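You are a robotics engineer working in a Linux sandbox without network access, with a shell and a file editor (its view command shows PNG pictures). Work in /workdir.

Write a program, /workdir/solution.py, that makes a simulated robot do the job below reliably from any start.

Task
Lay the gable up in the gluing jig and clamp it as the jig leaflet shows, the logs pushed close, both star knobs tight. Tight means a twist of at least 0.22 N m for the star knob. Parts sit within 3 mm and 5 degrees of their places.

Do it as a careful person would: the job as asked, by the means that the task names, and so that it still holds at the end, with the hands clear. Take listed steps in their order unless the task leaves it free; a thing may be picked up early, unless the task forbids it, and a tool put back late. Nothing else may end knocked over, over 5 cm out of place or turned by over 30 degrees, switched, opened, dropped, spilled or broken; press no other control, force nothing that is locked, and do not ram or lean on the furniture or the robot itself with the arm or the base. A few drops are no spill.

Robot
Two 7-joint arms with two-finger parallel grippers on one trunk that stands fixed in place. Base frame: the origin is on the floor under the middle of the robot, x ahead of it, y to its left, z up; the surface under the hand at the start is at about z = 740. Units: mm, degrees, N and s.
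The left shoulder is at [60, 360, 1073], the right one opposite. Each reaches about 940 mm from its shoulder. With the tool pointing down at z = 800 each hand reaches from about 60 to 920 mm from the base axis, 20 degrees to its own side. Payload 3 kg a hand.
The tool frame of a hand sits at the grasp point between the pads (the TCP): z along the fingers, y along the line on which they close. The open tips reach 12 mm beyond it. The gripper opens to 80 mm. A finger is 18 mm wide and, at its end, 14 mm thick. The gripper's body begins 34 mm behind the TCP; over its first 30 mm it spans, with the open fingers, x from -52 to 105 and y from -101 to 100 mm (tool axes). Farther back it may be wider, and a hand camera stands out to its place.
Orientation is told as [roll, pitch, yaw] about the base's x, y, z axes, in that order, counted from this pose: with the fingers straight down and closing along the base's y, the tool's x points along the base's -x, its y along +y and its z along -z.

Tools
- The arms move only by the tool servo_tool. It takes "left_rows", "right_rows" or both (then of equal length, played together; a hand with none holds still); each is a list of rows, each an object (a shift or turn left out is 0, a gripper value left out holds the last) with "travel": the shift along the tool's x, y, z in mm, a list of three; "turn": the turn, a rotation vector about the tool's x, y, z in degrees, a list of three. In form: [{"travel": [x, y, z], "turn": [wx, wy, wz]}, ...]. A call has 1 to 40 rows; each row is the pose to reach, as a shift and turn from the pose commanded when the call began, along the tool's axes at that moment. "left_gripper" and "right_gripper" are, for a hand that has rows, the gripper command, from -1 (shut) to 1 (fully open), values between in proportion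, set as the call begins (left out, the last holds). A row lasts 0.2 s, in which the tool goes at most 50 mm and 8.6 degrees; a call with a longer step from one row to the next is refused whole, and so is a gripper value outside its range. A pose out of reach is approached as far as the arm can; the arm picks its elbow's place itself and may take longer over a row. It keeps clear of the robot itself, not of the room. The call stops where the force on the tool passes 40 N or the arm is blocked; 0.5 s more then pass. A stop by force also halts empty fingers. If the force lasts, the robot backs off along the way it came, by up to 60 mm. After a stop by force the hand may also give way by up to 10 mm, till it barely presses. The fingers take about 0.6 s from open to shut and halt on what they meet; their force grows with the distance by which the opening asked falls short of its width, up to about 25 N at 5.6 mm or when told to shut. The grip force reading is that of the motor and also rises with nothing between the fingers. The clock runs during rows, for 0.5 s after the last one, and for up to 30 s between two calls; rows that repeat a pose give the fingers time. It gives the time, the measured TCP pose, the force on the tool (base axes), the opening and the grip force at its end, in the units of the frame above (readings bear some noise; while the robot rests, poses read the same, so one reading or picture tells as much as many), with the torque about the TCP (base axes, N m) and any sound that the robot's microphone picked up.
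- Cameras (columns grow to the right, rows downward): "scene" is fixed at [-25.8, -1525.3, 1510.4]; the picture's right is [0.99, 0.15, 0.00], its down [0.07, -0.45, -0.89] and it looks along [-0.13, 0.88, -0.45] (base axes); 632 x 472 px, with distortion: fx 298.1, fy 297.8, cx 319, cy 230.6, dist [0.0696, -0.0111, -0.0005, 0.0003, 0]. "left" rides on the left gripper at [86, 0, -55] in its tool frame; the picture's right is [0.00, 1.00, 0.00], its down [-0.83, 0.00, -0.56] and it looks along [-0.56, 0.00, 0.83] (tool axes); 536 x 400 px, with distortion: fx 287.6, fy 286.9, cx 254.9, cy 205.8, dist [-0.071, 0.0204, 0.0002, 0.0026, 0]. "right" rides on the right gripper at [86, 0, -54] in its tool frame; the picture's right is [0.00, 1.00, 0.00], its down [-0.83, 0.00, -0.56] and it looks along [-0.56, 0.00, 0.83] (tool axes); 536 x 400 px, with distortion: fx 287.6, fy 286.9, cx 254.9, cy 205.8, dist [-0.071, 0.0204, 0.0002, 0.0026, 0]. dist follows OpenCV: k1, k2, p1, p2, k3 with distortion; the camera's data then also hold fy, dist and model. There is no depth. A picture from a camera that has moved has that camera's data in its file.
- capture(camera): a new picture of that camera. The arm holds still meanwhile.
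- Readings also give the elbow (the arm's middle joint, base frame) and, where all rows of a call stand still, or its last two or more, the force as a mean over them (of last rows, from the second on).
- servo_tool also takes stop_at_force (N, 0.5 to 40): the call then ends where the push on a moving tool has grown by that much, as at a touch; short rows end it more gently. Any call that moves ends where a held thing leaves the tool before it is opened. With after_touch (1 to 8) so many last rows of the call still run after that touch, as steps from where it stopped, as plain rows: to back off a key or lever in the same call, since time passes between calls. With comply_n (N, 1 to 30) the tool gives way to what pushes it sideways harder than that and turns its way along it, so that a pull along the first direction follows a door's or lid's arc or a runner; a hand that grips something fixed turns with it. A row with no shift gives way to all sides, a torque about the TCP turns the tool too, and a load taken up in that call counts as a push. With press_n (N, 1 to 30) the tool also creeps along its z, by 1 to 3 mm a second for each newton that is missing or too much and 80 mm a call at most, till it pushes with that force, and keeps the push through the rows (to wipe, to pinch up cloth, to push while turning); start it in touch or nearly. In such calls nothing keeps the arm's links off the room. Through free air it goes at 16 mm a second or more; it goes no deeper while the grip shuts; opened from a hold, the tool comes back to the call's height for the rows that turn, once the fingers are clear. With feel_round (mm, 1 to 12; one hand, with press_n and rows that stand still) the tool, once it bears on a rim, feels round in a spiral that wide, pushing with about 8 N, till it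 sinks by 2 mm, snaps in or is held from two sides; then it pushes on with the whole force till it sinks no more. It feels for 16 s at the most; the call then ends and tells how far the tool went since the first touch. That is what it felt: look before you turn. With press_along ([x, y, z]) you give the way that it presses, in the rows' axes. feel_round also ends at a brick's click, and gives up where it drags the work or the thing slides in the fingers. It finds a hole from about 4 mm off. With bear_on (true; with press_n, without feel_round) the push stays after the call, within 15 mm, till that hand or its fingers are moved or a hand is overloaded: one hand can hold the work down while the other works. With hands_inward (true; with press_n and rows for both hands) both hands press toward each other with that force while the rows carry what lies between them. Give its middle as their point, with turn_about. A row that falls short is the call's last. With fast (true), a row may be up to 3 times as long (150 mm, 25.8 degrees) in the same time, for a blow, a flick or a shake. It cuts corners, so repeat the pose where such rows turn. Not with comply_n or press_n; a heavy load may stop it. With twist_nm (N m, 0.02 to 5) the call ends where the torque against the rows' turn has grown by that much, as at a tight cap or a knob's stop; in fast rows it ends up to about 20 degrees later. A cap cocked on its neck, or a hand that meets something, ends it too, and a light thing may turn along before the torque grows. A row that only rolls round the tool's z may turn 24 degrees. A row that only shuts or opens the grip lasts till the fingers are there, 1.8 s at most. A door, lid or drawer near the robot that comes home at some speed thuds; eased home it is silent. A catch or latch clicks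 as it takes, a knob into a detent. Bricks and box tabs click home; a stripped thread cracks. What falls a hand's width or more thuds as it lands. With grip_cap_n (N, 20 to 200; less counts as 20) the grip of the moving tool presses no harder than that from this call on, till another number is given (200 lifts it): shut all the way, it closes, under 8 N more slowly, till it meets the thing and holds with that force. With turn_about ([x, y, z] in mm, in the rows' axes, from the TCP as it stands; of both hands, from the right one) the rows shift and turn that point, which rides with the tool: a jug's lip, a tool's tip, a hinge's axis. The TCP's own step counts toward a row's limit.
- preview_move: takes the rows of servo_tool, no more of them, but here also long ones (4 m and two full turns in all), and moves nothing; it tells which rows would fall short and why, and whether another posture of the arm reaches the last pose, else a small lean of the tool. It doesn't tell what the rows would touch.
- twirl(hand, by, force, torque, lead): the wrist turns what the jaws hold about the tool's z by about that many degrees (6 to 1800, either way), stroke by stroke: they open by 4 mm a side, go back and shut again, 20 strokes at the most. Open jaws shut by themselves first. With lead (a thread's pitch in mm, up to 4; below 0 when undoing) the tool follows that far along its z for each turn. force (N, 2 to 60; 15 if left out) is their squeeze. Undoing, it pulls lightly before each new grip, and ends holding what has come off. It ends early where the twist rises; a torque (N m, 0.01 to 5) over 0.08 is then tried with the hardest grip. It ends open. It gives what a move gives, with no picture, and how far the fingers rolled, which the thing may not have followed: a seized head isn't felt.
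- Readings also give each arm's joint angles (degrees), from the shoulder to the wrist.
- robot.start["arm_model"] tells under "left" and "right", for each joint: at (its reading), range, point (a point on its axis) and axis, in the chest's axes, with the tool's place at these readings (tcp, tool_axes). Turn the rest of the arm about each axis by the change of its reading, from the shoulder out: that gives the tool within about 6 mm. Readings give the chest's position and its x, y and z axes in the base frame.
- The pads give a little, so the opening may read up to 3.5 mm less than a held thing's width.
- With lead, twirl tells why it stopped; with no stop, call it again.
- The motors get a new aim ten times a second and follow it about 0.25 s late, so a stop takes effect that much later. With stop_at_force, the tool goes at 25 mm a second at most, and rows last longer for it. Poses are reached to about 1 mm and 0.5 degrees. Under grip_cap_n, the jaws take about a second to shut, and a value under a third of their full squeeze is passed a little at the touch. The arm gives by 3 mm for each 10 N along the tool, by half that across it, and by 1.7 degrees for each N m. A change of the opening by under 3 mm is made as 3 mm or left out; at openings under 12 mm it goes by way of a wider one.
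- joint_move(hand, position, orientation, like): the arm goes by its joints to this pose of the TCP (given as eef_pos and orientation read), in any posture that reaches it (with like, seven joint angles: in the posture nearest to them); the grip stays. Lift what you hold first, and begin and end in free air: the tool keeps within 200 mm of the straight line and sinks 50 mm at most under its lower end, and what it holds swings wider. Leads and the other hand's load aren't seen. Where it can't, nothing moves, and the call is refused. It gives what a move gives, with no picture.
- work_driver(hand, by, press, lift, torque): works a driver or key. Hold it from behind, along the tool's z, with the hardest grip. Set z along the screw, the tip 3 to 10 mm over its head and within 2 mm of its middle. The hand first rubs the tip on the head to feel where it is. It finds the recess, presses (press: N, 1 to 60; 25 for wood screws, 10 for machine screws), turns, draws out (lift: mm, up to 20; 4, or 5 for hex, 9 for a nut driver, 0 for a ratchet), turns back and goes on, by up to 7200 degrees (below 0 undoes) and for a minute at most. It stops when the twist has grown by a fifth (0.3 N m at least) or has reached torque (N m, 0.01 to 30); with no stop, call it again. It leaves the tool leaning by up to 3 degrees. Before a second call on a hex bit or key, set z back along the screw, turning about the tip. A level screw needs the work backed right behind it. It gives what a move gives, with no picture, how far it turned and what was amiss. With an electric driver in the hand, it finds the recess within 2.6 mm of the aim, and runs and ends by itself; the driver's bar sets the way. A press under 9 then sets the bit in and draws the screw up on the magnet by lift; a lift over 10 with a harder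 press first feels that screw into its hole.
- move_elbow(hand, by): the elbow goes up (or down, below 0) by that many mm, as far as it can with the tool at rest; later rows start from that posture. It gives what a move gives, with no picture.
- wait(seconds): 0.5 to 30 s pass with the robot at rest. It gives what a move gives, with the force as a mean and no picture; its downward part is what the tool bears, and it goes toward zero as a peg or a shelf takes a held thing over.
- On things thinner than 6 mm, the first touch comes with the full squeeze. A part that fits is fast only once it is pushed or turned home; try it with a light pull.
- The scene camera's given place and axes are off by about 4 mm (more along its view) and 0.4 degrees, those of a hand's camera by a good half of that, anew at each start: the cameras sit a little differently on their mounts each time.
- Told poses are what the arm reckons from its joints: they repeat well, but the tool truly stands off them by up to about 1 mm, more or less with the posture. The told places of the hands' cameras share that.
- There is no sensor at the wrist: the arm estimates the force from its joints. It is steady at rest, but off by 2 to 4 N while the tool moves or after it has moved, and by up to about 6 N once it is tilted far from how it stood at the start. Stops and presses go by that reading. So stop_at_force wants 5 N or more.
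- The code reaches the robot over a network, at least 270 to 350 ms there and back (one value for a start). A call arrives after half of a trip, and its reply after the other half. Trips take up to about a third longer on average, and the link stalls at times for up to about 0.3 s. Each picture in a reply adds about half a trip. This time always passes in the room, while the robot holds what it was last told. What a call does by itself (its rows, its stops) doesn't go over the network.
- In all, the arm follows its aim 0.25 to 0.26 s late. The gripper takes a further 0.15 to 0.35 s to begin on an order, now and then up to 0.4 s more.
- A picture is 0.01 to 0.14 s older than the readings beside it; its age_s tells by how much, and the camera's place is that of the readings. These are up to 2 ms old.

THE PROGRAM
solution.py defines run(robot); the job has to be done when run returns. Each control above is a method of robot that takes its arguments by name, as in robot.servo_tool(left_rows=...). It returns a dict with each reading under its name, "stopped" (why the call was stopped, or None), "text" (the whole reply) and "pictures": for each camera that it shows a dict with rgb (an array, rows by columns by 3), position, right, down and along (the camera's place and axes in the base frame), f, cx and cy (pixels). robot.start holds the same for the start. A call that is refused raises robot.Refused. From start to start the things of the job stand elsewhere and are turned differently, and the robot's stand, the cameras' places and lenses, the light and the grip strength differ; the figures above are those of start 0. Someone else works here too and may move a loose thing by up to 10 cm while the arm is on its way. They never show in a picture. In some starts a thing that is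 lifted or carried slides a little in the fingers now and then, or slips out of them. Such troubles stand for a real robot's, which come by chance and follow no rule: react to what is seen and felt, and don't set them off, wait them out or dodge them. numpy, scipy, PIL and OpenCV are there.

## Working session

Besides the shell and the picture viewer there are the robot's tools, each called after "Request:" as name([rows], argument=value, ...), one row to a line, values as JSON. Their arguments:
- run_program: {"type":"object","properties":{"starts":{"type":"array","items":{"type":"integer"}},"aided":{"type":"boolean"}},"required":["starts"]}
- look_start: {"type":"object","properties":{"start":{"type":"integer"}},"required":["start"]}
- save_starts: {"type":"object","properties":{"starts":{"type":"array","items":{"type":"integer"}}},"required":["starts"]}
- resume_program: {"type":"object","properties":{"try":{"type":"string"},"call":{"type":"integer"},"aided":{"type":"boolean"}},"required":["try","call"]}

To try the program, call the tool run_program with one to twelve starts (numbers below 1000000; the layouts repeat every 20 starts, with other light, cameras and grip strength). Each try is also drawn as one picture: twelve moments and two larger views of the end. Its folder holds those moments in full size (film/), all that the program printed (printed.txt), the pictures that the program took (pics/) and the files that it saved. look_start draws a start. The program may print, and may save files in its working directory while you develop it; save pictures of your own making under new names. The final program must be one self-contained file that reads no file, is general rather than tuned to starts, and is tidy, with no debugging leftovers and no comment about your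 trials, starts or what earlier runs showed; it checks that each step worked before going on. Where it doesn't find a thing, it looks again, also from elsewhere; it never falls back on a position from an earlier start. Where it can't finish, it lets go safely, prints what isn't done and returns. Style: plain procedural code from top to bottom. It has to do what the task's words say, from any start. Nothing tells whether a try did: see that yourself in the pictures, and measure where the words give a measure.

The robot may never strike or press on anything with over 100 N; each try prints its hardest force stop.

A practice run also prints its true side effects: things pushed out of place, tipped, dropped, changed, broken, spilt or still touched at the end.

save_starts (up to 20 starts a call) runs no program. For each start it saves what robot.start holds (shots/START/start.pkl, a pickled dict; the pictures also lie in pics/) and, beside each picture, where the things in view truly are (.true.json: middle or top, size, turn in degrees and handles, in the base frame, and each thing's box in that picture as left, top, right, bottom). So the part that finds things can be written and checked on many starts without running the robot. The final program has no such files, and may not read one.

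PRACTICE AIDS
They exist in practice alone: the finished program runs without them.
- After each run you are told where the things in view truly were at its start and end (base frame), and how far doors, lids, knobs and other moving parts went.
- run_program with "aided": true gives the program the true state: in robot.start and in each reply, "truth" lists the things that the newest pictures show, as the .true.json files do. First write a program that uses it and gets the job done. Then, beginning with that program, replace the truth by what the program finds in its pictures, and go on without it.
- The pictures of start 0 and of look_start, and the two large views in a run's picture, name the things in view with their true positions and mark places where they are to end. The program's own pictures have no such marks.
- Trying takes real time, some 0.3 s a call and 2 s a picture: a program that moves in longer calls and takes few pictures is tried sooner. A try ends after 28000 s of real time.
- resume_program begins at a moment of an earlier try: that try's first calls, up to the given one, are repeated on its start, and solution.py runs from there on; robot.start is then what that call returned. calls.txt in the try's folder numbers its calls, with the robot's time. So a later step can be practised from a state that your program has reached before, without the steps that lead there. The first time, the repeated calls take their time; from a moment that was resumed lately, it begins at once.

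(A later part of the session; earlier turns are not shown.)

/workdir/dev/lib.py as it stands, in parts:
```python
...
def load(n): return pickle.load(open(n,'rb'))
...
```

```bash
cd /workdir && cat src/70_steps.py src/80_run.py; cat dev/debug.py dev/build.py
```

```text
# ---------------------------------------------------------------- looking round

def find_jig(hand):
    """Find the jig from high up, trying several viewpoints."""
    for x, y in ((540, 0), (440, -150), (440, 150), (620, -200), (620, 200)):
        view = look_from(hand, [x, y, 1060, 0, 15, 0])
        level = job.table_z + JIG_HEIGHT
        starts = [frame((x, y, level), (0, 0, yaw + turn))
                  for x, y, yaw in spot([top_view(view, level)], "jig", 3) for turn in (0, 180)]
        if starts:
            jig = best_fit([view], "jig", starts, [9, 9, 5, 0.1, 0.1, 4], spans=(9, 9, 6, 6, 4, 4, 2.5, 1.5))
            if jig.score > 0.3:
                job.jig = frame((*jig.pose[:2, 3], level), (0, 0, yaw_of(jig.pose)))
                return
    raise Mishap("the jig was not found")


def calibrate(hand):
    """Find how the hand's camera sits on its mount, from views of the jig with the hand turned."""
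    x, y = job.jig[:2, 3]
    aims = [[x, y, job.table_z + 190, 0, 25, 0]] + [[x, y, job.table_z + 130, 0, 0, -turn * SIDE[hand]] for turn in (0, 90, 180)]
    views = [look_from(hand, aim) for aim in aims]
    job.mount[hand] = np.eye(4)
    pose = fit(views, "jig", job.jig, [3, 3, 1, 0.1, 0.1, 2], spans=(12, 12, 8, 8, 6, 6, 4, 4, 2.5, 2.5, 1.5, 1.5),
               mount_slack=[2, 2, 5, 0.4, 0.4, 0.4])
    if support(views, "jig", pose) < 0.45:
        raise Mishap("the views of the jig do not agree")
    job.jig = pose
    job.jig_level[hand] = pose[2, 3]


def survey(side, kinds, away, shift):
    """Look over a stretch of the table on one side of the jig, and note what lies there."""
    hand = "left" if side > 0 else "right"
    use(hand)
    views = []
    for x, y, pitch in ((0, 0, 20), (150, 0, 10), (150, 170, 10), (0, 170, 20)):
        place = job.bench + [x + shift, side * (away + y + shift), 260]
        views.append(look_from(hand, camera_aim(hand, place, pitch)))
    if away > 150:
        find_board(views, side)
    find_parts(views, kinds)


def search(kind):
    """The loose parts of a kind. If none is known, look for them: beside the jig, on it, and beyond."""
    side, kinds = (1, LOGS[::-1]) if kind in LOGS else (-1, CLAMP_PARTS)
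    for shift in (0, 45):
        for stretch_side, away in ((side, 240), (side, -85), (-side, 240), (side, 450)):
            parts = [part for part in job.loose if part.kind == kind]
            if parts:
                return parts
            survey(stretch_side, kinds, away, shift)
    raise Mishap(f"the {kind} was not found")


def follow_jig(view, others):
    """Update the jig's pose from one close view, since the jig is loose on the table."""
    start = job.jig.copy()
    start[2, 3] = job.jig_level[view["hand"]]
    jig = best_fit([view], "jig", [start], [4, 4, 0.1, 0.02, 0.02, 3], solids_of(others))
    if jig.score < 0.3:
        job.jig_lost = True
        raise Mishap("the jig is no longer where it was")
    job.jig = jig.pose


# ---------------------------------------------------------------- taking a part

def look_closer(hand, part):
    """A leaning or poorly seen part gets two close views, one from each side."""
    x, y, z = part.pose[:3, 3]
    views = [look_from(hand, camera_aim(hand, [x - 55, y + aside, z + 165], 10)) for aside in (-65, 65)]
    closer = identify_again(views, part)
    if closer.score < 0.7 * FOUND[part.kind]:
        raise Mishap(f"the {part.kind} is no longer where it was")
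    part.pose, part.score, part.views = closer.pose, closer.score, views


def backed_off(grasp, by):
    """The grasp's aim drawn back upward between the pads."""
    closing = grasp.tool[:3, 1]
    return grasp.aim + np.r_[by * (np.array([0, 0, 1]) - closing[2] * closing), 0, 0, 0]


def take(step):
    """Pick up a part for a step; afterwards job.held tells how it sits in the fingers."""
    plans = [(plan_grasp(part, step), part) for part in search(STEPS[step][0])]
    grasp, part = min(plans, key=lambda plan: plan[0].cost - 5 * plan[1].score)
    hand, kind = grasp.hand, part.kind
    use(hand)
    if tilt_of(part.pose) > 2 or part.score < FOUND[kind] + 0.1:
        look_closer(hand, part)
        grasp = plan_grasp(part, step, [hand])

    # A last look from just above. If the part seems gone but was seen here before as well,
    # the hand's shadow hides it, and the touch and the jaws' width have to tell.
    travel(hand, backed_off(grasp, 48), grasp.opening + 16)
    view = look(hand)
    seen = best_fit([view], kind, [part.pose], slack_of(part), solids_of(all_things(but=part)))
    if seen.score > 0.6 * FOUND[kind]:
        moved = np.linalg.norm(seen.pose[:3, 3] - part.pose[:3, 3]) > 2.5
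        part.pose = seen.pose if moved else fit(part.views + [view], kind, part.pose, slack_of(part))
        grasp = plan_grasp(part, step, [hand])
    elif not any(np.linalg.norm(part.pose[:3, 3] - place) < 4 for place in job.doubted):
        job.doubted.append(part.pose[:3, 3])
        raise Mishap(f"the {kind} is no longer where it was")
    if np.abs(backed_off(grasp, 48) - job.aim[hand]).max() > 20:
        travel(hand, backed_off(grasp, 48))

    job.failed_aims.append(grasp.aim)
    glide(hand, backed_off(grasp, 26), opening=grasp.opening, pace=15)
    if creep(hand, backed_off(grasp, -2.5 * grasp.shallow), pace=2.5):
        if job.aim[hand][2] > grasp.aim[2] + 2.5:
            raise Mishap(f"the fingers met something beside the {kind}")
        glide(hand, raised(job.aim[hand], 0.4))
    set_jaws(hand, 0)
    if not grasp.width - 4.5 < opening_of(hand) < grasp.width + 3:
        raise Mishap(f"the jaws did not close on the {kind}")
    job.failed_aims.pop()
    job.loose = [other for other in job.loose if other is not part]
    job.held = SimpleNamespace(kind=kind, pose=held_pose(kind, tool_frame(told_aim(hand)), part.pose), width=opening_of(hand))
    if kind == "washer" and tilt_of(part.pose) < 5:
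        job.pegs.append(SimpleNamespace(kind="peg", pose=part.pose))
    grasp.aim = job.aim[hand]
    glide(hand, backed_off(grasp, 25), pace=10)
    return hand


def look_at_held(hand):
    """Update the held part's pose in the fingers, where it may have slid, and return the view."""
    view, held = look(hand), job.held
    slack = [5, 0.3, 4, 0.3, 7, 15 if held.kind == "knob" else 0.3]
    for slides in ([(0, 0, 0)], [(x, z, pitch) for x in (-9, 0, 9) for z in (0, 6) for pitch in (-22, 0, 22)]):
        starts = [view["tool"] @ frame((x, 0, z + 8), (0, pitch, 0)) @ frame((0, 0, -8)) @ held.pose for x, z, pitch in slides]
        part = best_fit([view], held.kind, starts, slack, axes=view["tool"], spans=(10, 10, 6, 6, 4, 4, 2.5, 2))
        if part.score > FOUND[held.kind]:
            break
    if part.score > 0.6 * FOUND[held.kind]:
        held.pose = inverse(view["tool"]) @ part.pose
    return view


def let_go(hand, by):
    """Open the jaws a little and rise clear."""
    opening, job.held = opening_of(hand) + by, None
    set_jaws(hand, opening)
    glide(hand, raised(job.aim[hand], 22), pace=12)


def set_aside(hand):
    """Stand the held part on the table, to take it afresh. One that stands on edge is tipped over."""
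    kind, held = job.held.kind, job.held.pose
    aim = plan_setting_aside(hand, kind, held)
    travel(hand, raised(aim, 20))
    creep(hand, aim)
    pose = tool_frame(told_aim(hand)) @ held
    let_go(hand, 14)
    if on_edge(kind, pose):
        pose = tip_over(hand, kind, pose)
    part = SimpleNamespace(kind=kind, pose=pose)
    x, y, z = pose[:3, 3]
    views = [look_from(hand, camera_aim(hand, [x - 45, y + aside, z + 190], 15)) for aside in (-65, 65)]
    part = identify_again(views, part)
    if part.score > FOUND[kind]:
        job.loose.append(part)


def tip_over(hand, kind, pose):
    """Lay a log or bar that stands on edge flat, with one pad sweeping its top round its foot."""
    height, thickness = np.ptp(SHAPES[kind]["outline"][:, 1]), np.ptp(SHAPES[kind]["span"])
    forward = np.sign(pose[2, 1]) * np.sign(pose[0, 2]) * pose[:3, 2] * [1, 1, 0]
    foot = np.r_[pose[:2, 3], job.table_z] + forward * thickness / 2
    aims = []
    for angle in np.radians([0, 15, 30, 45, 60]):
        ahead = (height - 4) * np.sin(angle) - thickness * np.cos(angle)
        above = (height - 4) * np.cos(angle) + thickness * np.sin(angle)
        aims.append(np.r_[foot + forward * (ahead + 32) + [0, 0, above + 12], 0, 0, job.aim[hand][5]])
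    first = aims[0] - np.r_[4 * forward, 0, 0, 0]
    glide(hand, raised(first, 20), opening=64)
    creep(hand, first, *aims)
    glide(hand, raised(job.aim[hand], 22), pace=12)
    flat = Rotation.from_rotvec(np.cross([0, 0, 1], forward) * np.pi / 2).as_matrix() @ pose[:3, :3]
    return frame(foot + forward * height / 2 + [0, 0, thickness / 2], (0, 0, yaw_of(flat) + 180 * (flat[2, 2] < 0)))


# ---------------------------------------------------------------- putting it in the jig

def aim_for(hand, step):
    """The aim that holds the part where the step lets go of it, or None if it sits too awkwardly."""
    heights = height_map(all_things(), 1)
    aim, _ = plan_placing(hand, job.held.kind, job.held.pose, set_down_pose(step), heights)
    if aim is not None:
        aim[2] += rise_needed(heights, apply(tool_frame(aim), hand_points(job.held.width + 7))) * (job.held.kind == "washer")
    return aim


def bring_over(hand, step):
    """Carry the part over its place, look at it and the jig, and return the corrected aim."""
    aim = aim_for(hand, step)
    if aim is None:
        return None
    travel(hand, np.r_[aim[:2], TRAVEL_Z, aim[3:]])
    view = look_at_held(hand)
    follow_jig(view, placed_things() + [SimpleNamespace(kind=job.held.kind, pose=view["tool"] @ job.held.pose)])
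    closer = aim_for(hand, step)
    if closer is not None and np.abs(closer - aim).max() > 12:
        travel(hand, np.r_[closer[:2], TRAVEL_Z, closer[3:]])
    return closer


def lay_log(hand, step, aim):
    """Set a log down behind the last one and push it home."""
    glide(hand, np.r_[aim[:2], job.aim[hand][2], aim[3:]], raised(aim, 18), pace=20)
    if creep(hand, aim) and job.aim[hand][2] > aim[2] + 3:
        raise Mishap(f"the {job.held.kind} met something on its way down")
    let_go(hand, 8)
    push_home(hand, step)
    job.placed[step] = STEPS[step][1]


def push_home(hand, step):
    """Push a log and those before it against the fence with the back of the shut fingers."""
    rear = STEPS[step][1][0, 3] - LOG_WIDTH / 2 - FINGER_THICKNESS
    start, goal = (aim_of(job.jig @ frame((x, 0, 16), (0, 0, -90 * SIDE[hand])) @ FINGERS_DOWN, 0) for x in (rear - 31, rear + 1.2))
    glide(hand, np.r_[start[:2], max(job.aim[hand][2], start[2] + 20), start[3:]], opening=0, pace=25)
    glide(hand, raised(start, 18), pace=25)
    if creep(hand, start, pace=4):
        raise Mishap("the fingers met something behind the logs")
    creep(hand, goal)
    back = goal + 0.2 * (start - goal)
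    glide(hand, np.minimum(back, np.r_[job.aim[hand][0] - 4, back[1:]]), raised(back, 30), pace=15)


def thread_on(hand, step, aim):
    """Lower a part over its post; where it catches, feel for the hole. Tell whether it went on."""
    kind = job.held.kind
    foot = STEPS[step][1][2, 3] + SHAPES[kind]["corners"][:, 2].min()
    above_post = (PIN_TOP if kind == "spacer" else STUD_TOP) - foot
    seated = 9.5 if kind == "knob" else 2.5
    glide(hand, np.r_[aim[:2], job.aim[hand][2], aim[3:]], raised(aim, above_post + 6), pace=15)
    goal = raised(aim, 6 if kind == "knob" else 0)
    for _ in range(2):
        creep(hand, np.r_[job.aim[hand][:2], goal[2:]], pace=1.5)
        if told_aim(hand)[2] < aim[2] + seated:
            break
        down = tool_frame(job.aim[hand])[:3, :3].T @ [0, 0, -1]
        play(hand, [job.aim[hand]] * 3, press_n=8, feel_round=4, press_along=down.tolist())
    view = look_at_held(hand)
    error = inverse(job.jig @ STEPS[step][1]) @ view["tool"] @ job.held.pose
    return np.hypot(*error[:2, 3]) < 3 and error[2, 3] < seated + 3 + 4 * (kind == "washer") and tilt_of(error) < 12


def tighten(hand):
    """Turn the knob under the fingers till the wrist feels the torque."""
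    job.held = None
    for _ in range(5):
        job.reply = job.robot.twirl(hand=hand, by=1440, torque=KNOB_TORQUE, lead=KNOB_PITCH)
        job.aim[hand] = told_aim(hand)
        if job.reply["stopped"]:
            break
    tight = "torque asked" in (job.reply["stopped"] or "")
    glide(hand, raised(job.aim[hand], 30), opening=56, pace=12)
    return tight


def put(hand, step):
    """Put the held part in its place, or aside if it has to be taken afresh."""
    kind = job.held.kind
    for _ in range(3):
        aim = bring_over(hand, step)
        if aim is None:
            break
        if kind in LOGS:
            return lay_log(hand, step, aim)
        if thread_on(hand, step, aim):
            if kind != "knob":
                let_go(hand, 9)
            elif not tighten(hand):
                raise Mishap("the knob did not tighten")
            job.placed[step] = STEPS[step][1]
            return None
        glide(hand, raised(job.aim[hand], 30), pace=10)
    return set_aside(hand)


def misplacement(view, step):
    """How a placed part is seen to sit, in the jig's axes: shift, turn and the share of edges seen."""
    kind, place = STEPS[step]
    others = [thing for other, thing in zip(job.placed, placed_things()) if other != step]
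    part = best_fit([view], kind, [job.jig @ place @ frame(angles=(0, 0, turn)) for turn in (0, 30)[:1 + (kind == "knob")]],
                    [3, 3, 0.3, 0.2, 0.2, 15 if kind == "knob" else 3], solids_of(others + [SimpleNamespace(kind="jig", pose=job.jig)]))
    seen = inverse(job.jig) @ part.pose
    return seen[:3, 3] - place[:3, 3], wrap(yaw_of(seen) - yaw_of(place)) * (not SHAPES[kind]["round"]), part.score


def inspect(hand):
    view = look_from(hand, [job.jig[0, 3] - 20, job.jig[1, 3], job.table_z + 160, 0, 10, 0])
    follow_jig(view, placed_things())
    return view


def check(hand, step):
    """Look whether the step's part sits in its place; a log that stands off is pushed once more."""
    kind = STEPS[step][0]
    for pushes in range(3):
        shift, turn, score = misplacement(inspect(hand), step)
        found = score > 0.7 * FOUND[kind] or kind == "knob"
        if found and np.linalg.norm(shift) < 2.5 and abs(turn) < 3 and (kind not in LOGS or shift[0] > -1.2):
            return
        if kind == "knob":
            return
        if kind not in LOGS or pushes == 2:
            break
        travel(hand, np.r_[job.jig[0, 3] - 100, job.jig[1, 3], TRAVEL_Z, 0, 0, -90 * SIDE[hand]], 0)
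        push_home(hand, step)
    del job.placed[step]
    raise Mishap(f"the {kind} does not sit in its place")
# ---------------------------------------------------------------- the job

def start_job(robot):
    job.robot, job.reply = robot, robot.start
    job.aim = {hand: told_aim(hand) for hand in SIDE}
    job.mount = {hand: np.eye(4) for hand in SIDE}
    job.hand = job.held = job.jig = None
    job.table_z, job.jig_level, job.jig_lost = TABLE_Z, {}, False
    job.bench = np.array([400.0, 0.0, TABLE_Z])
    job.boards, job.pegs, job.loose, job.placed = {}, [], [], {}
    job.failed_aims, job.doubted = [], []


def get_bearings():
    """Find the jig and calibrate both cameras on it. The bench is the free table before the jig."""
    job.hand = "left"
    for hand in ("right", "left"):
        use(hand)
        if hand == "right":
            find_jig(hand)
            job.bench[:2] = job.jig[:2, 3] - [150, 0]
        calibrate(hand)
    job.table_z = job.bench[2] = np.mean(list(job.jig_level.values())) - JIG_HEIGHT


def recover():
    """After a mishap: free the hand, get clear, and forget where the loose parts were."""
    hand = job.hand
    if job.held:
        glide(hand, raised(job.aim[hand], 25), pace=10)
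        set_aside(hand)
    elif job.aim[hand][2] < TRAVEL_Z - 5:
        let_go(hand, 8)
    job.loose = []
    if job.jig_lost:
        find_jig(hand)
        job.jig_lost = False


def run(robot):
    start_job(robot)
    in_trouble = False
    for _ in range(40):
        try:
            if in_trouble:
                recover()
            in_trouble = False
            if len(job.jig_level) < 2:
                get_bearings()
            step = min(set(range(len(STEPS))) - set(job.placed))
            hand = take(step)
            put(hand, step)
            if step in job.placed:
                check(hand, step)
        except (Mishap, robot.Refused) as trouble:
            print(f"Trying again: {trouble}")
            in_trouble = True
        if len(job.placed) == len(STEPS):
            break
    park(job.hand)
    missing = [kind for step, (kind, _) in enumerate(STEPS) if step not in job.placed]
    print("Not done: " + ", ".join(missing) if missing else "The gable is laid up and clamped.")


# ======================= DEBUG =======================
import pickle, time, functools
_LOG = []
def _six(p): return np.round(np.r_[p[:3,3],Rotation.from_matrix(p[:3,:3]).as_euler('xyz',degrees=True)],1).tolist()
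def _say(*a):
    with open('trace.txt','a') as f: print('%4.0f #%d'%(job.reply['t'],len(_LOG)),*[np.round(x,1).tolist() if isinstance(x,np.ndarray) else (round(float(x),2) if isinstance(x,(float,np.floating)) else x) for x in a],file=f)
class _Rec:
    def __init__(s,r): s.r=r; s.start=r.start; s.Refused=r.Refused
    def __getattr__(s,n):
        def f(**kw):
            r=getattr(s.r,n)(**kw); _LOG.append(n)
            with open('calls.pkl','ab') as fh: pickle.dump((n,kw,dict(r)),fh)
            if r.get('stopped') or n=='twirl':
                h=kw.get('hand') or ('left' if 'left_rows' in kw else 'right')
                _say('   stop',n,r[h+'_eef_pos'],'F',r[h+'_contact_force'],'w',r[h+'_gripper_width'],(r.get('stopped') or '')[:110],[l for l in r['text'].split('\n') if l.startswith(('stops','fingers','sound','heard'))])
            elif 'sound' in r.get('text',''): _say('   sound',[l for l in r['text'].split('\n') if 'sound' in l])
            if r.get('truth'): job.truth=r['truth']
            return r
        return f
def _tr(kind):
    return [(t['centre'],t['yaw'],t['tilt']) for t in getattr(job,'truth',[]) if all(w in t['name'] for w in kind.split()) and 'size' in t and 'leaflet' not in t['name']]
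def _wrap(name,after):
    g=globals()[name]
    def f(*a,**k):
        try: r=g(*a,**k)
        except Mishap as e:
            if not hasattr(e,'said'): e.said=1; _say('MISHAP in',name,e)
            raise
        after(r,*a); return r
    globals()[name]=f
_wrap('find_jig',lambda r,h:_say('jig',_six(job.jig)))
_wrap('calibrate',lambda r,h:_say('cal',h,_six(job.jig),_six(job.mount[h])))
_wrap('find_parts',lambda r,*a:[_say('  loose',p.kind,_six(p.pose),p.score) for p in list(job.boards.values())+job.loose])
_wrap('look_closer',lambda r,h,p:_say('closer',p.kind,_six(p.pose),p.score,_tr(p.kind)))
_wrap('plan_grasp',lambda r,p,*a:_say('grasp',p.kind,r.hand,r.aim,'open',r.opening,'cost',r.cost,'shallow'*bool(r.shallow)) if len(a)>1 else None)
_wrap('take',lambda r,s:_say('TOOK',job.held.kind,_six(job.held.pose),'w',job.held.width))
_wrap('look_at_held',lambda r,h:_say('held',_six(job.held.pose),'world',_six(r['tool']@job.held.pose),_tr(job.held.kind)))
_wrap('follow_jig',lambda r,*a:_say('  jig',_six(job.jig),_tr('jig')))
_wrap('misplacement',lambda r,v,s:_say('CHECK',STEPS[s][0],*r))
_wrap('thread_on',lambda r,h,s,a:_say('thread',r,told_aim(h),a))
_wrap('set_aside',lambda r,h:_say('ASIDE',[(p.kind,_six(p.pose),round(p.score,2)) for p in job.loose[-1:]]))
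for _n in ('put','check','recover'): _wrap(_n,lambda *a:None)
_bf=best_fit
def best_fit(views,kind,starts,*a,**k):
    r=_bf(views,kind,starts,*a,**k)
    if len(views)==1: _say('     fit',kind,len(starts),r.score,'moved',r.pose[:3,3]-starts[0][:3,3])
    return r
_run=run
def run(robot):
    with open('calls.pkl','wb') as fh: pickle.dump(dict(robot.start),fh)
    open('trace.txt','w').close()
    _run(_Rec(robot)); _say('END cpu',time.process_time())
import glob,sys
s='\n\n'.join(open(f).read().rstrip('\n')+'\n' for f in sorted(glob.glob('/workdir/src/*.py')))
if 'final' not in sys.argv: s+=open('/workdir/dev/debug.py').read()
for a in sys.argv[1:]:
    if a.endswith('.py'): s+='\n'+open(a).read()
compile(s,'solution.py','exec'); open('/workdir/solution.py','w').write(s); print(s.count('\n'),'lines')
```

```bash
cd /workdir; du -sh runs/* | sort -h | tail -8; df -h . | tail -1; cat dev/lib.py; head -80 runs/009_start105/trace.txt | cut -c1-260
```

```text
40M	runs/008_start34
42M	runs/006_start9
63M	runs/009_start109
64M	runs/009_start111
72M	runs/009_start104
74M	runs/009_start100
283M	runs/009_start105
603M	runs/009_start116
/dev/vda        252G  3.0G   79G   4% /
import glob,pickle,sys,os
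import numpy as np, cv2
for _f in sorted(glob.glob('/workdir/src/[0-8]*.py')):
    exec(compile(open(_f).read(),_f,'exec'))
if 'job' not in globals(): job=SimpleNamespace()
job.mount={'left':np.eye(4),'right':np.eye(4)}
def load(n): return pickle.load(open(n,'rb'))
def save(n,im): cv2.imwrite(n,np.ascontiguousarray(np.asarray(im)[:,:,::-1]))
def gam(im,g=0.6): return (255*(np.clip(im,0,255)/255.)**g).astype(np.uint8)
def V(path,hand=None):
    p=load(path); hand=hand or ('right' if 'right' in os.path.basename(path) else 'left')
    v=make_view(p,hand,tool_frame(p['tool']),p['width']); v['truth']=p.get('truth'); v['name']=path; return v
def draw(view,items,scale=2,crop=None,others=(),g=0.6):
    im=cv2.resize(gam(view['image'],g),None,fx=scale,fy=scale,interpolation=cv2.INTER_CUBIC)
    for kind,pose in items:
        idx=visible_edges(view,kind,pose,others)
        for u in project(view,apply(pose,SHAPES[kind]['points'][idx])):
            u=(u+.5)*scale-.5; cv2.circle(im,(int(round(u[0])),int(round(u[1]))),0 if scale<3 else 1,(0,255,0),-1)
    if crop:
        u=(project(view,items[0][1][:3,3])+.5)*scale-.5; im=cv2.getRectSubPix(im,crop,(float(round(u[0])),float(round(u[1]))))
    return im[::-1,::-1].copy()
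def six(p): return np.round(np.r_[p[:3,3],Rotation.from_matrix(p[:3,:3]).as_euler('xyz',degrees=True)],2)
np.set_printoptions(suppress=True,linewidth=200)
   4 #3      fit jig 6 0.61 moved [-0.3, 2.3, -3.8]
   4 #3 jig [467.7, 68.3, 761.0, 0.0, 0.0, -0.4]
  20 #11 cal right [469.3, 69.9, 761.1, -0.0, 0.2, -0.1] [1.3, 1.8, -3.4, -0.2, 0.2, -0.2]
  43 #20 cal left [470.0, 70.8, 762.1, -0.1, 0.2, 0.0] [-1.4, 0.9, 1.2, -0.0, -0.0, -0.2]
  58 #28   loose board [449.4, 375.3, 749.9, -0.0, 0.0, 0.1] 0.82
  58 #28   loose eaves log [474.6, 371.5, 757.7, 0.2, -0.1, -90.0] 0.78
  58 #28   loose lower log [313.9, 327.4, 758.1, -0.0, 0.0, 130.8] 0.73
  58 #28   loose upper log [552.7, 314.5, 757.6, -0.2, -0.0, 89.6] 0.54
  58 #28   loose peak log [321.8, 456.4, 757.6, 0.1, -0.1, -178.2] 0.71
  72 #30      fit peak log 1 0.82 moved [-0.7, 0.5, -0.1]
  72 #30 grasp peak log left [321.7, 456.7, 765.3, 0.2, -0.2, -178.2] open 33.5 cost 3.17 
  78 #34 MISHAP in take the jaws did not close on the peak log
  93 #42   loose board [449.3, 375.8, 750.0, -0.0, 0.0, -0.0] 0.81
  93 #42   loose eaves log [474.5, 371.8, 757.3, 0.1, -0.0, -90.0] 0.82
  93 #42   loose lower log [313.5, 327.4, 757.7, 0.3, -0.1, 130.8] 0.67
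  93 #42   loose upper log [552.7, 314.6, 757.4, -0.1, -0.0, 89.7] 0.54
  93 #42   loose peak log [321.2, 456.7, 757.1, 0.1, -0.1, -178.2] 0.81
 108 #44      fit peak log 1 0.79 moved [-0.3, 0.3, 0.2]
 108 #44 grasp peak log left [336.2, 457.4, 765.5, 0.2, -0.1, -178.3] open 33.5 cost 3.74 
 118 #48 TOOK peak log [-14.8, 0.0, 7.8, -180.0, -0.3, -180.0] w 18.7
 121 #50      fit peak log 1 0.62 moved [-0.3, 0.6, -0.0]
 121 #50 held [-15.1, -0.6, 7.9, -179.9, -0.1, -179.7] world [323.3, 458.0, 823.5, 0.3, -0.3, -178.7] [([324.0, 457.0, 822.0], -179.0, 0)]
 121 #50      fit jig 1 0.0 moved [0.0, 0.0, 0.0]
 121 #50 MISHAP in follow_jig the jig is no longer where it was
 177 #63 ASIDE [('peak log', [319.0, 69.3, 748.1, -0.1, 0.0, -90.0], np.float64(0.7))]
 181 #65      fit jig 6 0.61 moved [0.1, 0.9, -0.5]
 181 #65 jig [470.1, 70.9, 761.6, 0.0, 0.0, 0.0]
 194 #73   loose board [449.6, 375.4, 750.1, -0.0, -0.0, 0.0] 0.84
 194 #73   loose eaves log [474.8, 371.6, 757.8, 0.3, -0.0, -90.0] 0.79
 194 #73   loose lower log [314.1, 327.3, 757.8, -0.0, 0.1, 130.8] 0.78
 194 #73   loose upper log [552.9, 314.6, 757.8, -0.2, -0.1, 89.7] 0.54
 214 #81   loose board [449.6, 375.4, 750.1, -0.0, -0.0, 0.0] 0.84
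 214 #81   loose eaves log [474.8, 371.6, 757.8, 0.3, -0.0, -90.0] 0.79
 214 #81   loose lower log [314.1, 327.3, 757.8, -0.0, 0.1, 130.8] 0.78
 214 #81   loose upper log [552.9, 314.6, 757.8, -0.2, -0.1, 89.7] 0.54
 231 #90   loose board [449.6, 375.4, 750.1, -0.0, -0.0, 0.0] 0.84
 231 #90   loose board [449.2, -235.3, 748.9, 0.0, 0.0, -0.1] 0.73
 231 #90   loose eaves log [474.8, 371.6, 757.8, 0.3, -0.0, -90.0] 0.79
 231 #90   loose lower log [314.1, 327.3, 757.8, -0.0, 0.1, 130.8] 0.78
 231 #90   loose upper log [552.9, 314.6, 757.8, -0.2, -0.1, 89.7] 0.54
 248 #99   loose board [449.4, 376.1, 750.0, 0.0, -0.0, 0.0] 0.77
 248 #99   loose board [449.2, -235.3, 748.9, 0.0, 0.0, -0.1] 0.73
 248 #99   loose eaves log [474.8, 371.6, 757.8, 0.3, -0.0, -90.0] 0.79
 248 #99   loose lower log [314.1, 327.3, 757.8, -0.0, 0.1, 130.8] 0.78
 248 #99   loose upper log [552.9, 314.6, 757.8, -0.2, -0.1, 89.7] 0.54
 262 #107   loose board [449.8, 375.5, 749.9, -0.0, 0.0, 0.1] 0.81
 262 #107   loose board [449.2, -235.3, 748.9, 0.0, 0.0, -0.1] 0.73
 262 #107   loose eaves log [474.8, 371.6, 757.8, 0.3, -0.0, -90.0] 0.79
 262 #107   loose lower log [314.1, 327.3, 757.8, -0.0, 0.1, 130.8] 0.78
 262 #107   loose upper log [552.9, 314.6, 757.8, -0.2, -0.1, 89.7] 0.54
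 278 #115   loose board [449.8, 375.5, 749.9, -0.0, 0.0, 0.1] 0.81
 278 #115   loose board [449.2, -235.3, 748.9, 0.0, 0.0, -0.1] 0.73
 278 #115   loose eaves log [474.8, 371.6, 757.8, 0.3, -0.0, -90.0] 0.79
 278 #115   loose lower log [314.1, 327.3, 757.8, -0.0, 0.1, 130.8] 0.78
 278 #115   loose upper log [552.9, 314.6, 757.8, -0.2, -0.1, 89.7] 0.54
 278 #115   loose peak log [318.8, 69.3, 748.0, 0.3, 0.0, -89.9] 0.65
 284 #117      fit peak log 1 0.77 moved [0.1, -0.3, 0.1]
 284 #117 grasp peak log left [318.9, 69.2, 756.3, 0.4, -0.1, -90.0] open 33.5 cost 2.09 
 292 #121 TOOK peak log [0.3, 0.0, 8.1, -180.0, -0.0, -180.0] w 18.7
 294 #123      fit peak log 1 0.69 moved [-0.3, -1.1, -0.1]
 294 #123 held [-0.8, -0.3, 8.3, 180.0, 0.5, 180.0] world [446.4, 70.3, 835.9, 0.2, -0.3, -90.0] [([446.0, 71.0, 835.0], -90.0, 0)]
 294 #123      fit jig 1 0.61 moved [-0.3, -0.4, 0.0]
 294 #123   jig [469.8, 70.5, 762.2, 0.0, 0.0, 0.0] [([470.0, 70.0, 771.0], -90.0, 0)]
 318 #134      fit jig 1 0.55 moved [-0.1, -0.1, 0.1]
 318 #134   jig [469.7, 70.4, 762.3, -0.0, 0.0, 0.0] [([470.0, 70.0, 771.0], -90.0, 0)]
 318 #134      fit peak log 1 0.69 moved [-0.2, 0.2, 0.0]
 318 #134 CHECK peak log [-0.2, 0.2, 0.0] 0.02 0.69
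 323 #136      fit upper log 1 0.8 moved [0.1, 0.4, -0.4]
 323 #136 grasp upper log left [552.9, 314.8, 765.8, -0.3, -0.1, 89.7] open 33.5 cost 1.47 
 331 #140 TOOK upper log [0.2, 0.0, 8.2, -180.0, 0.1, -180.0] w 18.7
 338 #142      fit upper log 1 0.75 moved [0.1, -0.2, -3.3]
 338 #142 held [-0.1, 0.0, 11.5, -179.9, 0.7, -179.9] world [426.7, 70.2, 832.9, 0.2, -0.4, -90.0] [([426.0, 70.0, 832.0], -90.0, 0)]
 338 #142      fit jig 1 0.59 moved [0.3, 0.2, 0.0]
 338 #142   jig [470.0, 70.7, 762.2, 0.0, 0.0, -0.0] [([470.0, 70.0, 771.0], -90.0, 0)]
 361 #153      fit jig 1 0.53 moved [-0.2, -0.4, 0.1]
 361 #153   jig [469.8, 70.3, 762.3, 0.0, 0.0, 0.0] [([470.0, 70.0, 771.0], -90.0, 0)]
 361 #153      fit upper log 1 0.57 moved [0.1, -0.2, -0.0]
 361 #153 CHECK upper log [0.1, -0.2, -0.0] -0.13 0.57
 365 #155      fit lower log 1 0.82 moved [0.2, -0.4, -0.7]
 365 #155 grasp lower log left [320.6, 319.6, 765.6, -0.0, -0.1, -49.1] open 33.5 cost 5.1 
```

```bash
cd /workdir && cat > dev/calls.py <<'E'
import pickle,sys
import numpy as np
def records(path):
    with open(path,'rb') as f:
        while True:
            try: yield pickle.load(f)
            except EOFError: return
if __name__=='__main__':
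    want=set()
    for a in sys.argv[2:]:
        if '-' in a: lo,hi=a.split('-'); want|=set(range(int(lo),int(hi)+1))
        else: want.add(int(a))
    for i,r in enumerate(records(sys.argv[1]+'/calls.pkl')):
        if i in want:
            n,kw,rep=r
            h=kw.get('hand') or kw.get('camera') or ('left' if 'left_rows' in kw else 'right')
            rows=kw.get(h+'_rows')
            print('#%d'%i,n,h,{k:v for k,v in kw.items() if 'rows' not in k}, (len(rows),np.round(rows[-1]['travel'],1).tolist(),np.round(rows[-1]['turn'],1).tolist()) if rows else '')
            other='right' if h=='left' else 'left'
            print('   ',' | '.join(l for l in rep['text'].split('\n') if not l.startswith((other,'chest','truth')) and 'moment' not in l)[:900])
        if i>max(want): break
E
python dev/calls.py runs/009_start105 29-34 49
```

```text
#29 servo_tool left {'left_gripper': 0.23750000000000004} (29, [18.3, -21.8, 119.2], [-30.8, -0.6, 175.6])
    t: 71.5 | left_eef_pos: [331.3, 459.4, 856.9] | left_orientation: [0.0, 3.3, -149.3] | left_contact_force: [1.1, 0.2, 0.7] | left_gripper_width: 49.9 | left_gripper_force: 0.1 | left_joint angles: [24.4, -23.7, -61.8, 173.8, -56.2, 24.9, -132.2] | left_elbow: [7.1, 464.0, 1377.9] | left hand out of reach, approached as far as the arm can: row 23 (row 23: the arm would meet the robot's body; short by 2.0 mm and 3.0 degrees) | left joints allow a turn about the tool's z of: [0.0, -250.0]
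#30 capture left {'camera': 'left'} 
    taken
#31 servo_tool left {} (9, [-12.1, -2.7, 43.0], [-0.9, -3.5, 28.9])
    t: 73.6 | left_eef_pos: [329.7, 459.5, 855.6] | left_orientation: [0.1, 2.9, -152.6] | left_contact_force: [1.4, -0.2, 0.5] | left_gripper_width: 49.9 | left_gripper_force: 0.2 | left_joint angles: [25.1, -23.8, -63.0, 173.8, -56.2, 25.0, -135.9] | left_elbow: [7.0, 466.1, 1377.0] | left hand out of reach, approached as far as the arm can: row 4 (row 4: the arm would meet the robot's body; short by 4.0 mm and 7.0 degrees) | left joints allow a turn about the tool's z of: [0.0, -250.0]
#32 servo_tool left {'left_gripper': -0.16249999999999998} (6, [-11.6, -1.3, 63.8], [-0.6, -3.1, 25.6])
    t: 75.2 | left_eef_pos: [329.8, 459.6, 855.5] | left_orientation: [0.1, 2.8, -152.5] | left_contact_force: [1.4, -0.2, 0.4] | left_gripper_width: 34.1 | left_gripper_force: 0.0 | left_joint angles: [25.1, -23.8, -63.0, 173.8, -56.2, 25.0, -135.9] | left_elbow: [7.0, 466.1, 1377.0] | left hand out of reach, approached as far as the arm can: row 1 (row 1: the arm would meet the robot's body; short by 7.0 mm and 3.0 degrees) | left joints allow a turn about the tool's z of: [0.0, -250.0]
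#33 servo_tool left {'stop_at_force': 7.0} (37, [-13.0, -1.3, 89.7], [-0.6, -3.0, 25.7])
    t: 76.4 | left_eef_pos: [329.8, 459.6, 855.5] | left_orientation: [0.1, 2.8, -152.5] | left_contact_force: [1.4, -0.2, 0.4] | left_gripper_width: 34.1 | left_gripper_force: 0.1 | left_joint angles: [25.1, -23.8, -63.0, 173.8, -56.2, 25.0, -135.9] | left_elbow: [7.0, 466.1, 1377.0] | left hand out of reach, approached as far as the arm can: row 2 (row 2: the arm would meet the robot's body; short by 5.0 mm and 1.0 degrees) | left joints allow a turn about the tool's z of: [0.0, -250.0]
#34 servo_tool left {'left_gripper': -1.0} (1, [0.0, -0.0, 0.0], [-0.0, 0.0, 0.0])
    t: 77.8 | left_eef_pos: [329.8, 459.6, 855.6] | left_orientation: [0.1, 2.8, -152.5] | left_contact_force: [1.4, -0.2, 0.4] | left_mean force: [1.41, -0.19, 0.38] | left_gripper_width: 0.0 | left_gripper_force: 18.0 | left_joint angles: [25.1, -23.8, -63.0, 173.8, -56.2, 25.0, -135.9] | left_elbow: [7.0, 466.1, 1377.0] | left joints allow a turn about the tool's z of: [0.0, -250.0]
#49 servo_tool left {} (16, [98.9, 374.8, -53.9], [-0.2, -0.1, -88.4])
    t: 120.7 | left_eef_pos: [338.4, 457.9, 831.3] | left_orientation: [0.2, -0.4, -178.4] | left_contact_force: [0.7, -0.8, -0.7] | left_gripper_width: 18.7 | left_gripper_force: 22.4 | left_joint angles: [132.8, 7.4, -146.3, 173.7, 18.2, 13.6, -209.9] | left_elbow: [112.0, 349.1, 1394.8] | left hand out of reach, approached as far as the arm can: row 3 (row 3: joint 4, 7 at its end (1 is at the shoulder); short by 14.0 mm and 0.0 degrees) | left joints allow a turn about the tool's z of: [0.0, -360.0]
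```

```bash
cd /workdir && sed -n 80,175p runs/009_start105/trace.txt | grep -v loose | cut -c1-230; python dev/calls.py runs/009_start105 171-176 ; python - <<'E'
import sys; sys.path.insert(0,'dev')
from calls import records
s=next(records('runs/009_start105/calls.pkl'))
import pprint; pprint.pprint(s['arm_model'],width=200)
E
grep -l preview runs/*/printed.txt | head
```

```text
 365 #155 grasp lower log left [320.6, 319.6, 765.6, -0.0, -0.1, -49.1] open 33.5 cost 5.1 
 372 #159    stop servo_tool [320.4, 319.9, 790.9] F [1.2, -1.5, -1.5] w 0.0 stopped in row 4 (left hand): the held thing left the tool; the commanded pose is now the measured one []
 373 #159 MISHAP in take the lower log slipped out of the fingers
 402 #172      fit lower log 1 0.75 moved [-1.4, 0.1, -0.9]
 402 #172 grasp lower log right [321.1, 320.0, 765.1, -0.1, -0.1, -45.0] open 33.5 cost 4.7 
 408 #176 MISHAP in take the jaws did not close on the lower log
 441 #190      fit lower log 1 0.66 moved [-0.7, 0.3, -1.2]
 441 #190 grasp lower log right [342.3, 299.1, 765.8, 0.0, 0.1, -45.1] open 33.5 cost 5.13 
 449 #194 TOOK lower log [40.2, 0.0, 8.0, 180.0, -0.1, 0.0] w 18.7
 455 #196      fit lower log 1 0.4 moved [-0.0, 1.3, -1.7]
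 455 #196 held [38.8, 0.0, 9.7, 180.0, 0.1, -0.2] world [406.4, 71.8, 834.9, -0.2, 0.1, -90.1] [([407.0, 71.0, 835.0], -90.0, 0)]
 455 #196      fit jig 1 0.59 moved [-0.6, -0.3, 0.1]
 455 #196   jig [469.2, 70.0, 761.2, 0.0, 0.0, -0.1] [([470.0, 70.0, 771.0], -90.0, 0)]
 478 #207      fit jig 1 0.49 moved [-0.2, -0.2, 0.1]
 478 #207   jig [469.0, 69.8, 761.2, 0.0, 0.0, -0.0] [([470.0, 70.0, 771.0], -90.0, 0)]
 478 #207      fit lower log 1 0.7 moved [0.0, -0.5, -0.1]
 478 #207 CHECK lower log [0.0, -0.5, -0.1] -0.22 0.7
 487 #210      fit eaves log 1 0.94 moved [0.2, 0.0, -0.4]
 487 #210 grasp eaves log left [474.8, 401.6, 765.7, 0.4, -0.1, -90.0] open 33.5 cost 1.49 
 495 #214 TOOK eaves log [-29.9, 0.0, 7.9, 180.0, 0.0, 180.0] w 18.7
 499 #216      fit eaves log 1 0.66 moved [-0.1, -0.6, -1.2]
 499 #216 held [-30.5, -0.1, 9.2, -180.0, 0.0, -180.0] world [386.6, 69.2, 835.4, -0.1, 0.2, -90.0] [([386.0, 69.0, 835.0], -90.0, 1)]
 499 #216      fit jig 1 0.58 moved [1.5, 0.5, -0.0]
 499 #216   jig [470.5, 70.2, 762.1, 0.0, 0.0, -0.0] [([470.0, 70.0, 771.0], -90.0, 0)]
 521 #227      fit jig 1 0.55 moved [0.3, 0.0, -0.0]
 521 #227   jig [470.8, 70.2, 762.1, 0.0, 0.0, -0.0] [([470.0, 70.0, 771.0], -90.0, 0)]
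 521 #227      fit eaves log 1 0.6 moved [-0.5, 0.3, 0.0]
 521 #227 CHECK eaves log [-0.5, 0.3, 0.0] 0.1 0.6
 554 #238      fit spacer 1 0.83 moved [-0.0, 0.0, 0.3]
 554 #238 grasp spacer right [518.3, -266.3, 764.8, 0.0, -0.1, 15.6] open 40.1 cost 1.13 
 562 #242 TOOK spacer [0.7, 0.0, 7.6, 180.0, -0.1, -165.2] w 25.1
 565 #244      fit spacer 1 0.77 moved [-1.0, -0.9, 0.8]
 565 #244 held [2.1, 0.0, 6.7, 179.7, -1.1, -165.2] world [545.6, 105.6, 837.9, -0.1, 1.0, 30.0] [([547.0, 106.0, 837.0], -23.0, 0)]
 565 #244      fit jig 1 0.58 moved [-1.5, -0.2, 0.0]
 565 #244   jig [469.3, 70.1, 761.1, 0.0, 0.0, -0.1] [([470.0, 70.0, 771.0], -90.0, 0)]
 568 #246    stop servo_tool [546.9, 106.1, 797.6] F [-0.5, 0.3, 1.5] w 24.6 stopped in row 7 (right hand): the force on the tool changed by as much as was asked; the commanded pose now l []
 570 #247    stop servo_tool [546.1, 104.7, 775.6] F [-1.3, 2.2, 3.0] w 24.6 stopped in row 3 (right hand): it sank and bears again, or is held from two sides; the commanded pose is now t []
 577 #249      fit spacer 1 0.36 moved [0.5, 0.7, 0.3]
 577 #249      fit spacer 18 0.37 moved [-5.2, -4.9, 0.4]
 577 #249 held [0.5, 0.2, 7.0, 179.6, -1.7, -165.2] world [546.1, 105.0, 768.7, -0.0, 0.2, 30.1] [([546.0, 105.0, 768.0], -31.0, 1)]
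 577 #249 thread True [546.5, 105.1, 775.7, 0.0, -1.5, 44.9] [547.0, 106.3, 774.9, 0.0, -1.1, 44.6]
 583 #253      fit jig 1 0.48 moved [-0.4, -0.2, 0.1]
 583 #253   jig [468.9, 69.9, 761.2, 0.0, 0.0, -0.1] [([470.0, 70.0, 771.0], -90.0, 0)]
 583 #253      fit spacer 1 0.76 moved [1.0, 0.2, 0.0]
 583 #253 CHECK spacer [1.0, 0.2, 0.0] -0.0 0.76
 591 #257 closer spacer [289.8, -288.0, 753.0, 18.1, 19.2, -135.9] 0.79 [([290.0, -288.0, 752.0], 99.0, 27)]
 591 #257 grasp spacer right [286.3, -288.0, 760.2, -5.7, -25.6, 12.3] open 40.1 cost 1.97 
 597 #259      fit spacer 1 0.95 moved [-0.6, -0.2, -0.0]
 597 #259 grasp spacer right [286.2, -288.0, 759.9, -6.1, -25.7, 12.9] open 40.1 cost 1.97 
 604 #263 MISHAP in take the jaws did not close on the spacer
 632 #275 closer spacer [289.5, -287.8, 753.3, 18.2, 18.7, -135.0] 0.79 [([290.0, -288.0, 752.0], 99.0, 27)]
 632 #275 grasp spacer right [286.0, -287.7, 760.5, 1.1, -25.8, -3.2] open 40.1 cost 2.02 
 635 #277      fit spacer 1 0.88 moved [-0.2, 0.1, 0.1]
 635 #277 grasp spacer right [285.9, -287.7, 760.3, 2.0, -26.7, -5.2] open 40.1 cost 2.06 
 642 #281 MISHAP in take the jaws did not close on the spacer
 670 #293 closer spacer [289.8, -287.9, 753.1, 17.9, 20.2, -138.0] 0.75 [([290.0, -288.0, 752.0], 99.0, 27)]
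 670 #293 grasp spacer right [286.2, -287.8, 761.4, 9.8, -25.0, -23.4] open 40.1 cost 2.13 
 673 #295      fit spacer 1 0.84 moved [-0.7, 0.6, 0.7]
 673 #295 grasp spacer right [286.1, -287.7, 760.0, -1.8, 27.2, 173.6] open 40.1 cost 2.6 
 684 #299 MISHAP in take the jaws did not close on the spacer
#171 servo_tool right {'right_gripper': 0.23750000000000004} (23, [78.4, 770.5, 236.0], [0.0, -0.1, 45.0])
    t: 401.7 | right_eef_pos: [321.9, 308.6, 846.3] | right_orientation: [-0.1, -0.3, -44.3] | right_contact_force: [0.2, 0.5, 0.5] | right_gripper_width: 49.9 | right_gripper_force: 0.0 | right_joint angles: [60.7, 46.0, 10.0, 84.2, -9.6, 50.8, 118.2] | right_elbow: [186.0, -106.0, 1234.0] | right hand out of reach, approached as far as the arm can: row 21 (row 21: the arm would meet the other arm; short by 11.0 mm and 1.0 degrees) | right joints allow a turn about the tool's z of: [0.0, -350.0]
#172 capture right {'camera': 'right'} 
    taken
#173 servo_tool right {} (6, [8.7, 7.7, 33.2], [-0.0, 0.2, 0.7])
    t: 403.7 | right_eef_pos: [322.2, 308.6, 846.3] | right_orientation: [0.0, -0.2, -44.3] | right_contact_force: [0.0, 0.5, 0.5] | right_gripper_width: 49.9 | right_gripper_force: 0.1 | right_joint angles: [60.7, 46.0, 10.0, 84.2, -9.5, 50.8, 118.1] | right_elbow: [186.0, -106.0, 1234.0] | right hand out of reach, approached as far as the arm can: row 3 (row 3: the arm would meet the other arm; short by 6.0 mm and 0.0 degrees) | right joints allow a turn about the tool's z of: [0.0, -350.0]
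#174 servo_tool right {'right_gripper': -0.16249999999999998} (5, [8.9, 7.4, 55.2], [0.1, 0.1, 0.7])
    t: 405.2 | right_eef_pos: [322.2, 308.7, 846.3] | right_orientation: [0.0, -0.2, -44.3] | right_contact_force: [0.0, 0.5, 0.4] | right_gripper_width: 34.1 | right_gripper_force: 0.1 | right_joint angles: [60.7, 46.0, 10.0, 84.2, -9.5, 50.8, 118.1] | right_elbow: [186.0, -106.0, 1234.0] | right hand out of reach, approached as far as the arm can: row 1 (row 1: the arm would meet the other arm; short by 7.0 mm and 0.0 degrees) | right joints allow a turn about the tool's z of: [0.0, -350.0]
#175 servo_tool right {'stop_at_force': 7.0} (33, [9.0, 7.3, 81.2], [0.1, 0.1, 0.7])
    t: 407.1 | right_eef_pos: [322.0, 309.9, 839.3] | right_orientation: [0.0, -0.2, -44.3] | right_contact_force: [-1.3, 0.9, 0.5] | right_gripper_width: 34.1 | right_gripper_force: 0.0 | right_joint angles: [60.9, 46.8, 9.9, 83.9, -9.6, 50.3, 118.2] | right_elbow: [187.0, -103.1, 1230.1] | right hand out of reach, approached as far as the arm can: row 5 (row 5: the arm would meet the other arm; short by 5.0 mm and 0.0 degrees) | right joints allow a turn about the tool's z of: [0.0, -350.0]
#176 servo_tool right {'right_gripper': -1.0} (1, [-0.0, -0.0, 0.0], [-0.0, -0.0, 0.0])
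    t: 408.5 | right_eef_pos: [322.0, 309.9, 839.3] | right_orientation: [-0.1, -0.2, -44.3] | right_contact_force: [-1.2, 1.0, 0.5] | right_mean force: [-1.23, 0.97, 0.48] | right_gripper_width: 0.0 | right_gripper_force: 18.1 | right_joint angles: [60.9, 46.8, 9.9, 83.9, -9.6, 50.3, 118.2] | right_elbow: [187.0, -103.1, 1230.1] | right joints allow a turn about the tool's z of: [0.0, -350.0]
{'left': {'at': [-4.64, -16.58, -1.82, 137.08, -0.6, 59.56, -6.03],
          'axis': [[0.0, 0.0, -1.0], [-0.0809, 0.9967, 0.0], [0.2845, 0.0231, -0.9584], [-0.1112, 0.9938, -0.0091], [-0.8568, -0.0912, 0.5076], [-0.1059, 0.9944, 0.0], [0.001, 0.0001, 1.0]],
          'point': [[60.0, 360.0, 0.0], [60.0, 360.0, 0.0], [-29.9, 352.7, 302.9], [48.7, 361.7, 326.4], [419.2, 402.0, 202.6], [419.2, 402.0, 202.6], [506.6, 411.3, 95.5]],
          'range': [[-164.0, 164.0], [-99.0, 99.0], [-164.0, 164.0], [6.0, 174.0], [-164.0, 164.0], [-33.0, 179.0], [-209.0, 119.0]],
          'slides': [False, False, False, False, False, False, False],
          'tcp': [506.5, 411.3, -4.5],
          'tool_axes': [[-1.0, -0.0009, 0.001], [-0.0009, 1.0, -0.0001], [-0.001, -0.0001, -1.0]]},
 'right': {'at': [27.83, 5.66, 4.94, 122.75, -0.61, 51.62, 33.12],
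           'axis': [[0.0, 0.0, 1.0], [-0.4669, 0.8843, 0.0], [0.0873, 0.0461, 0.9951], [-0.541, 0.841, 0.0085], [0.6563, 0.4285, -0.621], [-0.5465, 0.8374, 0.0002], [-0.0002, 0.0001, -1.0]],
           'point': [[60.0, -360.0, 0.0], [60.0, -360.0, 0.0], [87.6, -345.4, 314.5], [156.6, -301.0, 306.3], [452.0, -109.2, 132.6], [452.0, -109.2, 132.6], [525.7, -61.1, 25.5]],
           'range': [[-164.0, 164.0], [-99.0, 99.0], [-164.0, 164.0], [6.0, 174.0], [-164.0, 164.0], [-33.0, 179.0], [-209.0, 119.0]],
           'slides': [False, False, False, False, False, False, False],
           'tcp': [525.7, -61.1, -74.5],
           'tool_axes': [[-1.0, -0.0001, 0.0002], [-0.0001, 1.0, 0.0001], [-0.0002, 0.0001, -1.0]]}}
```

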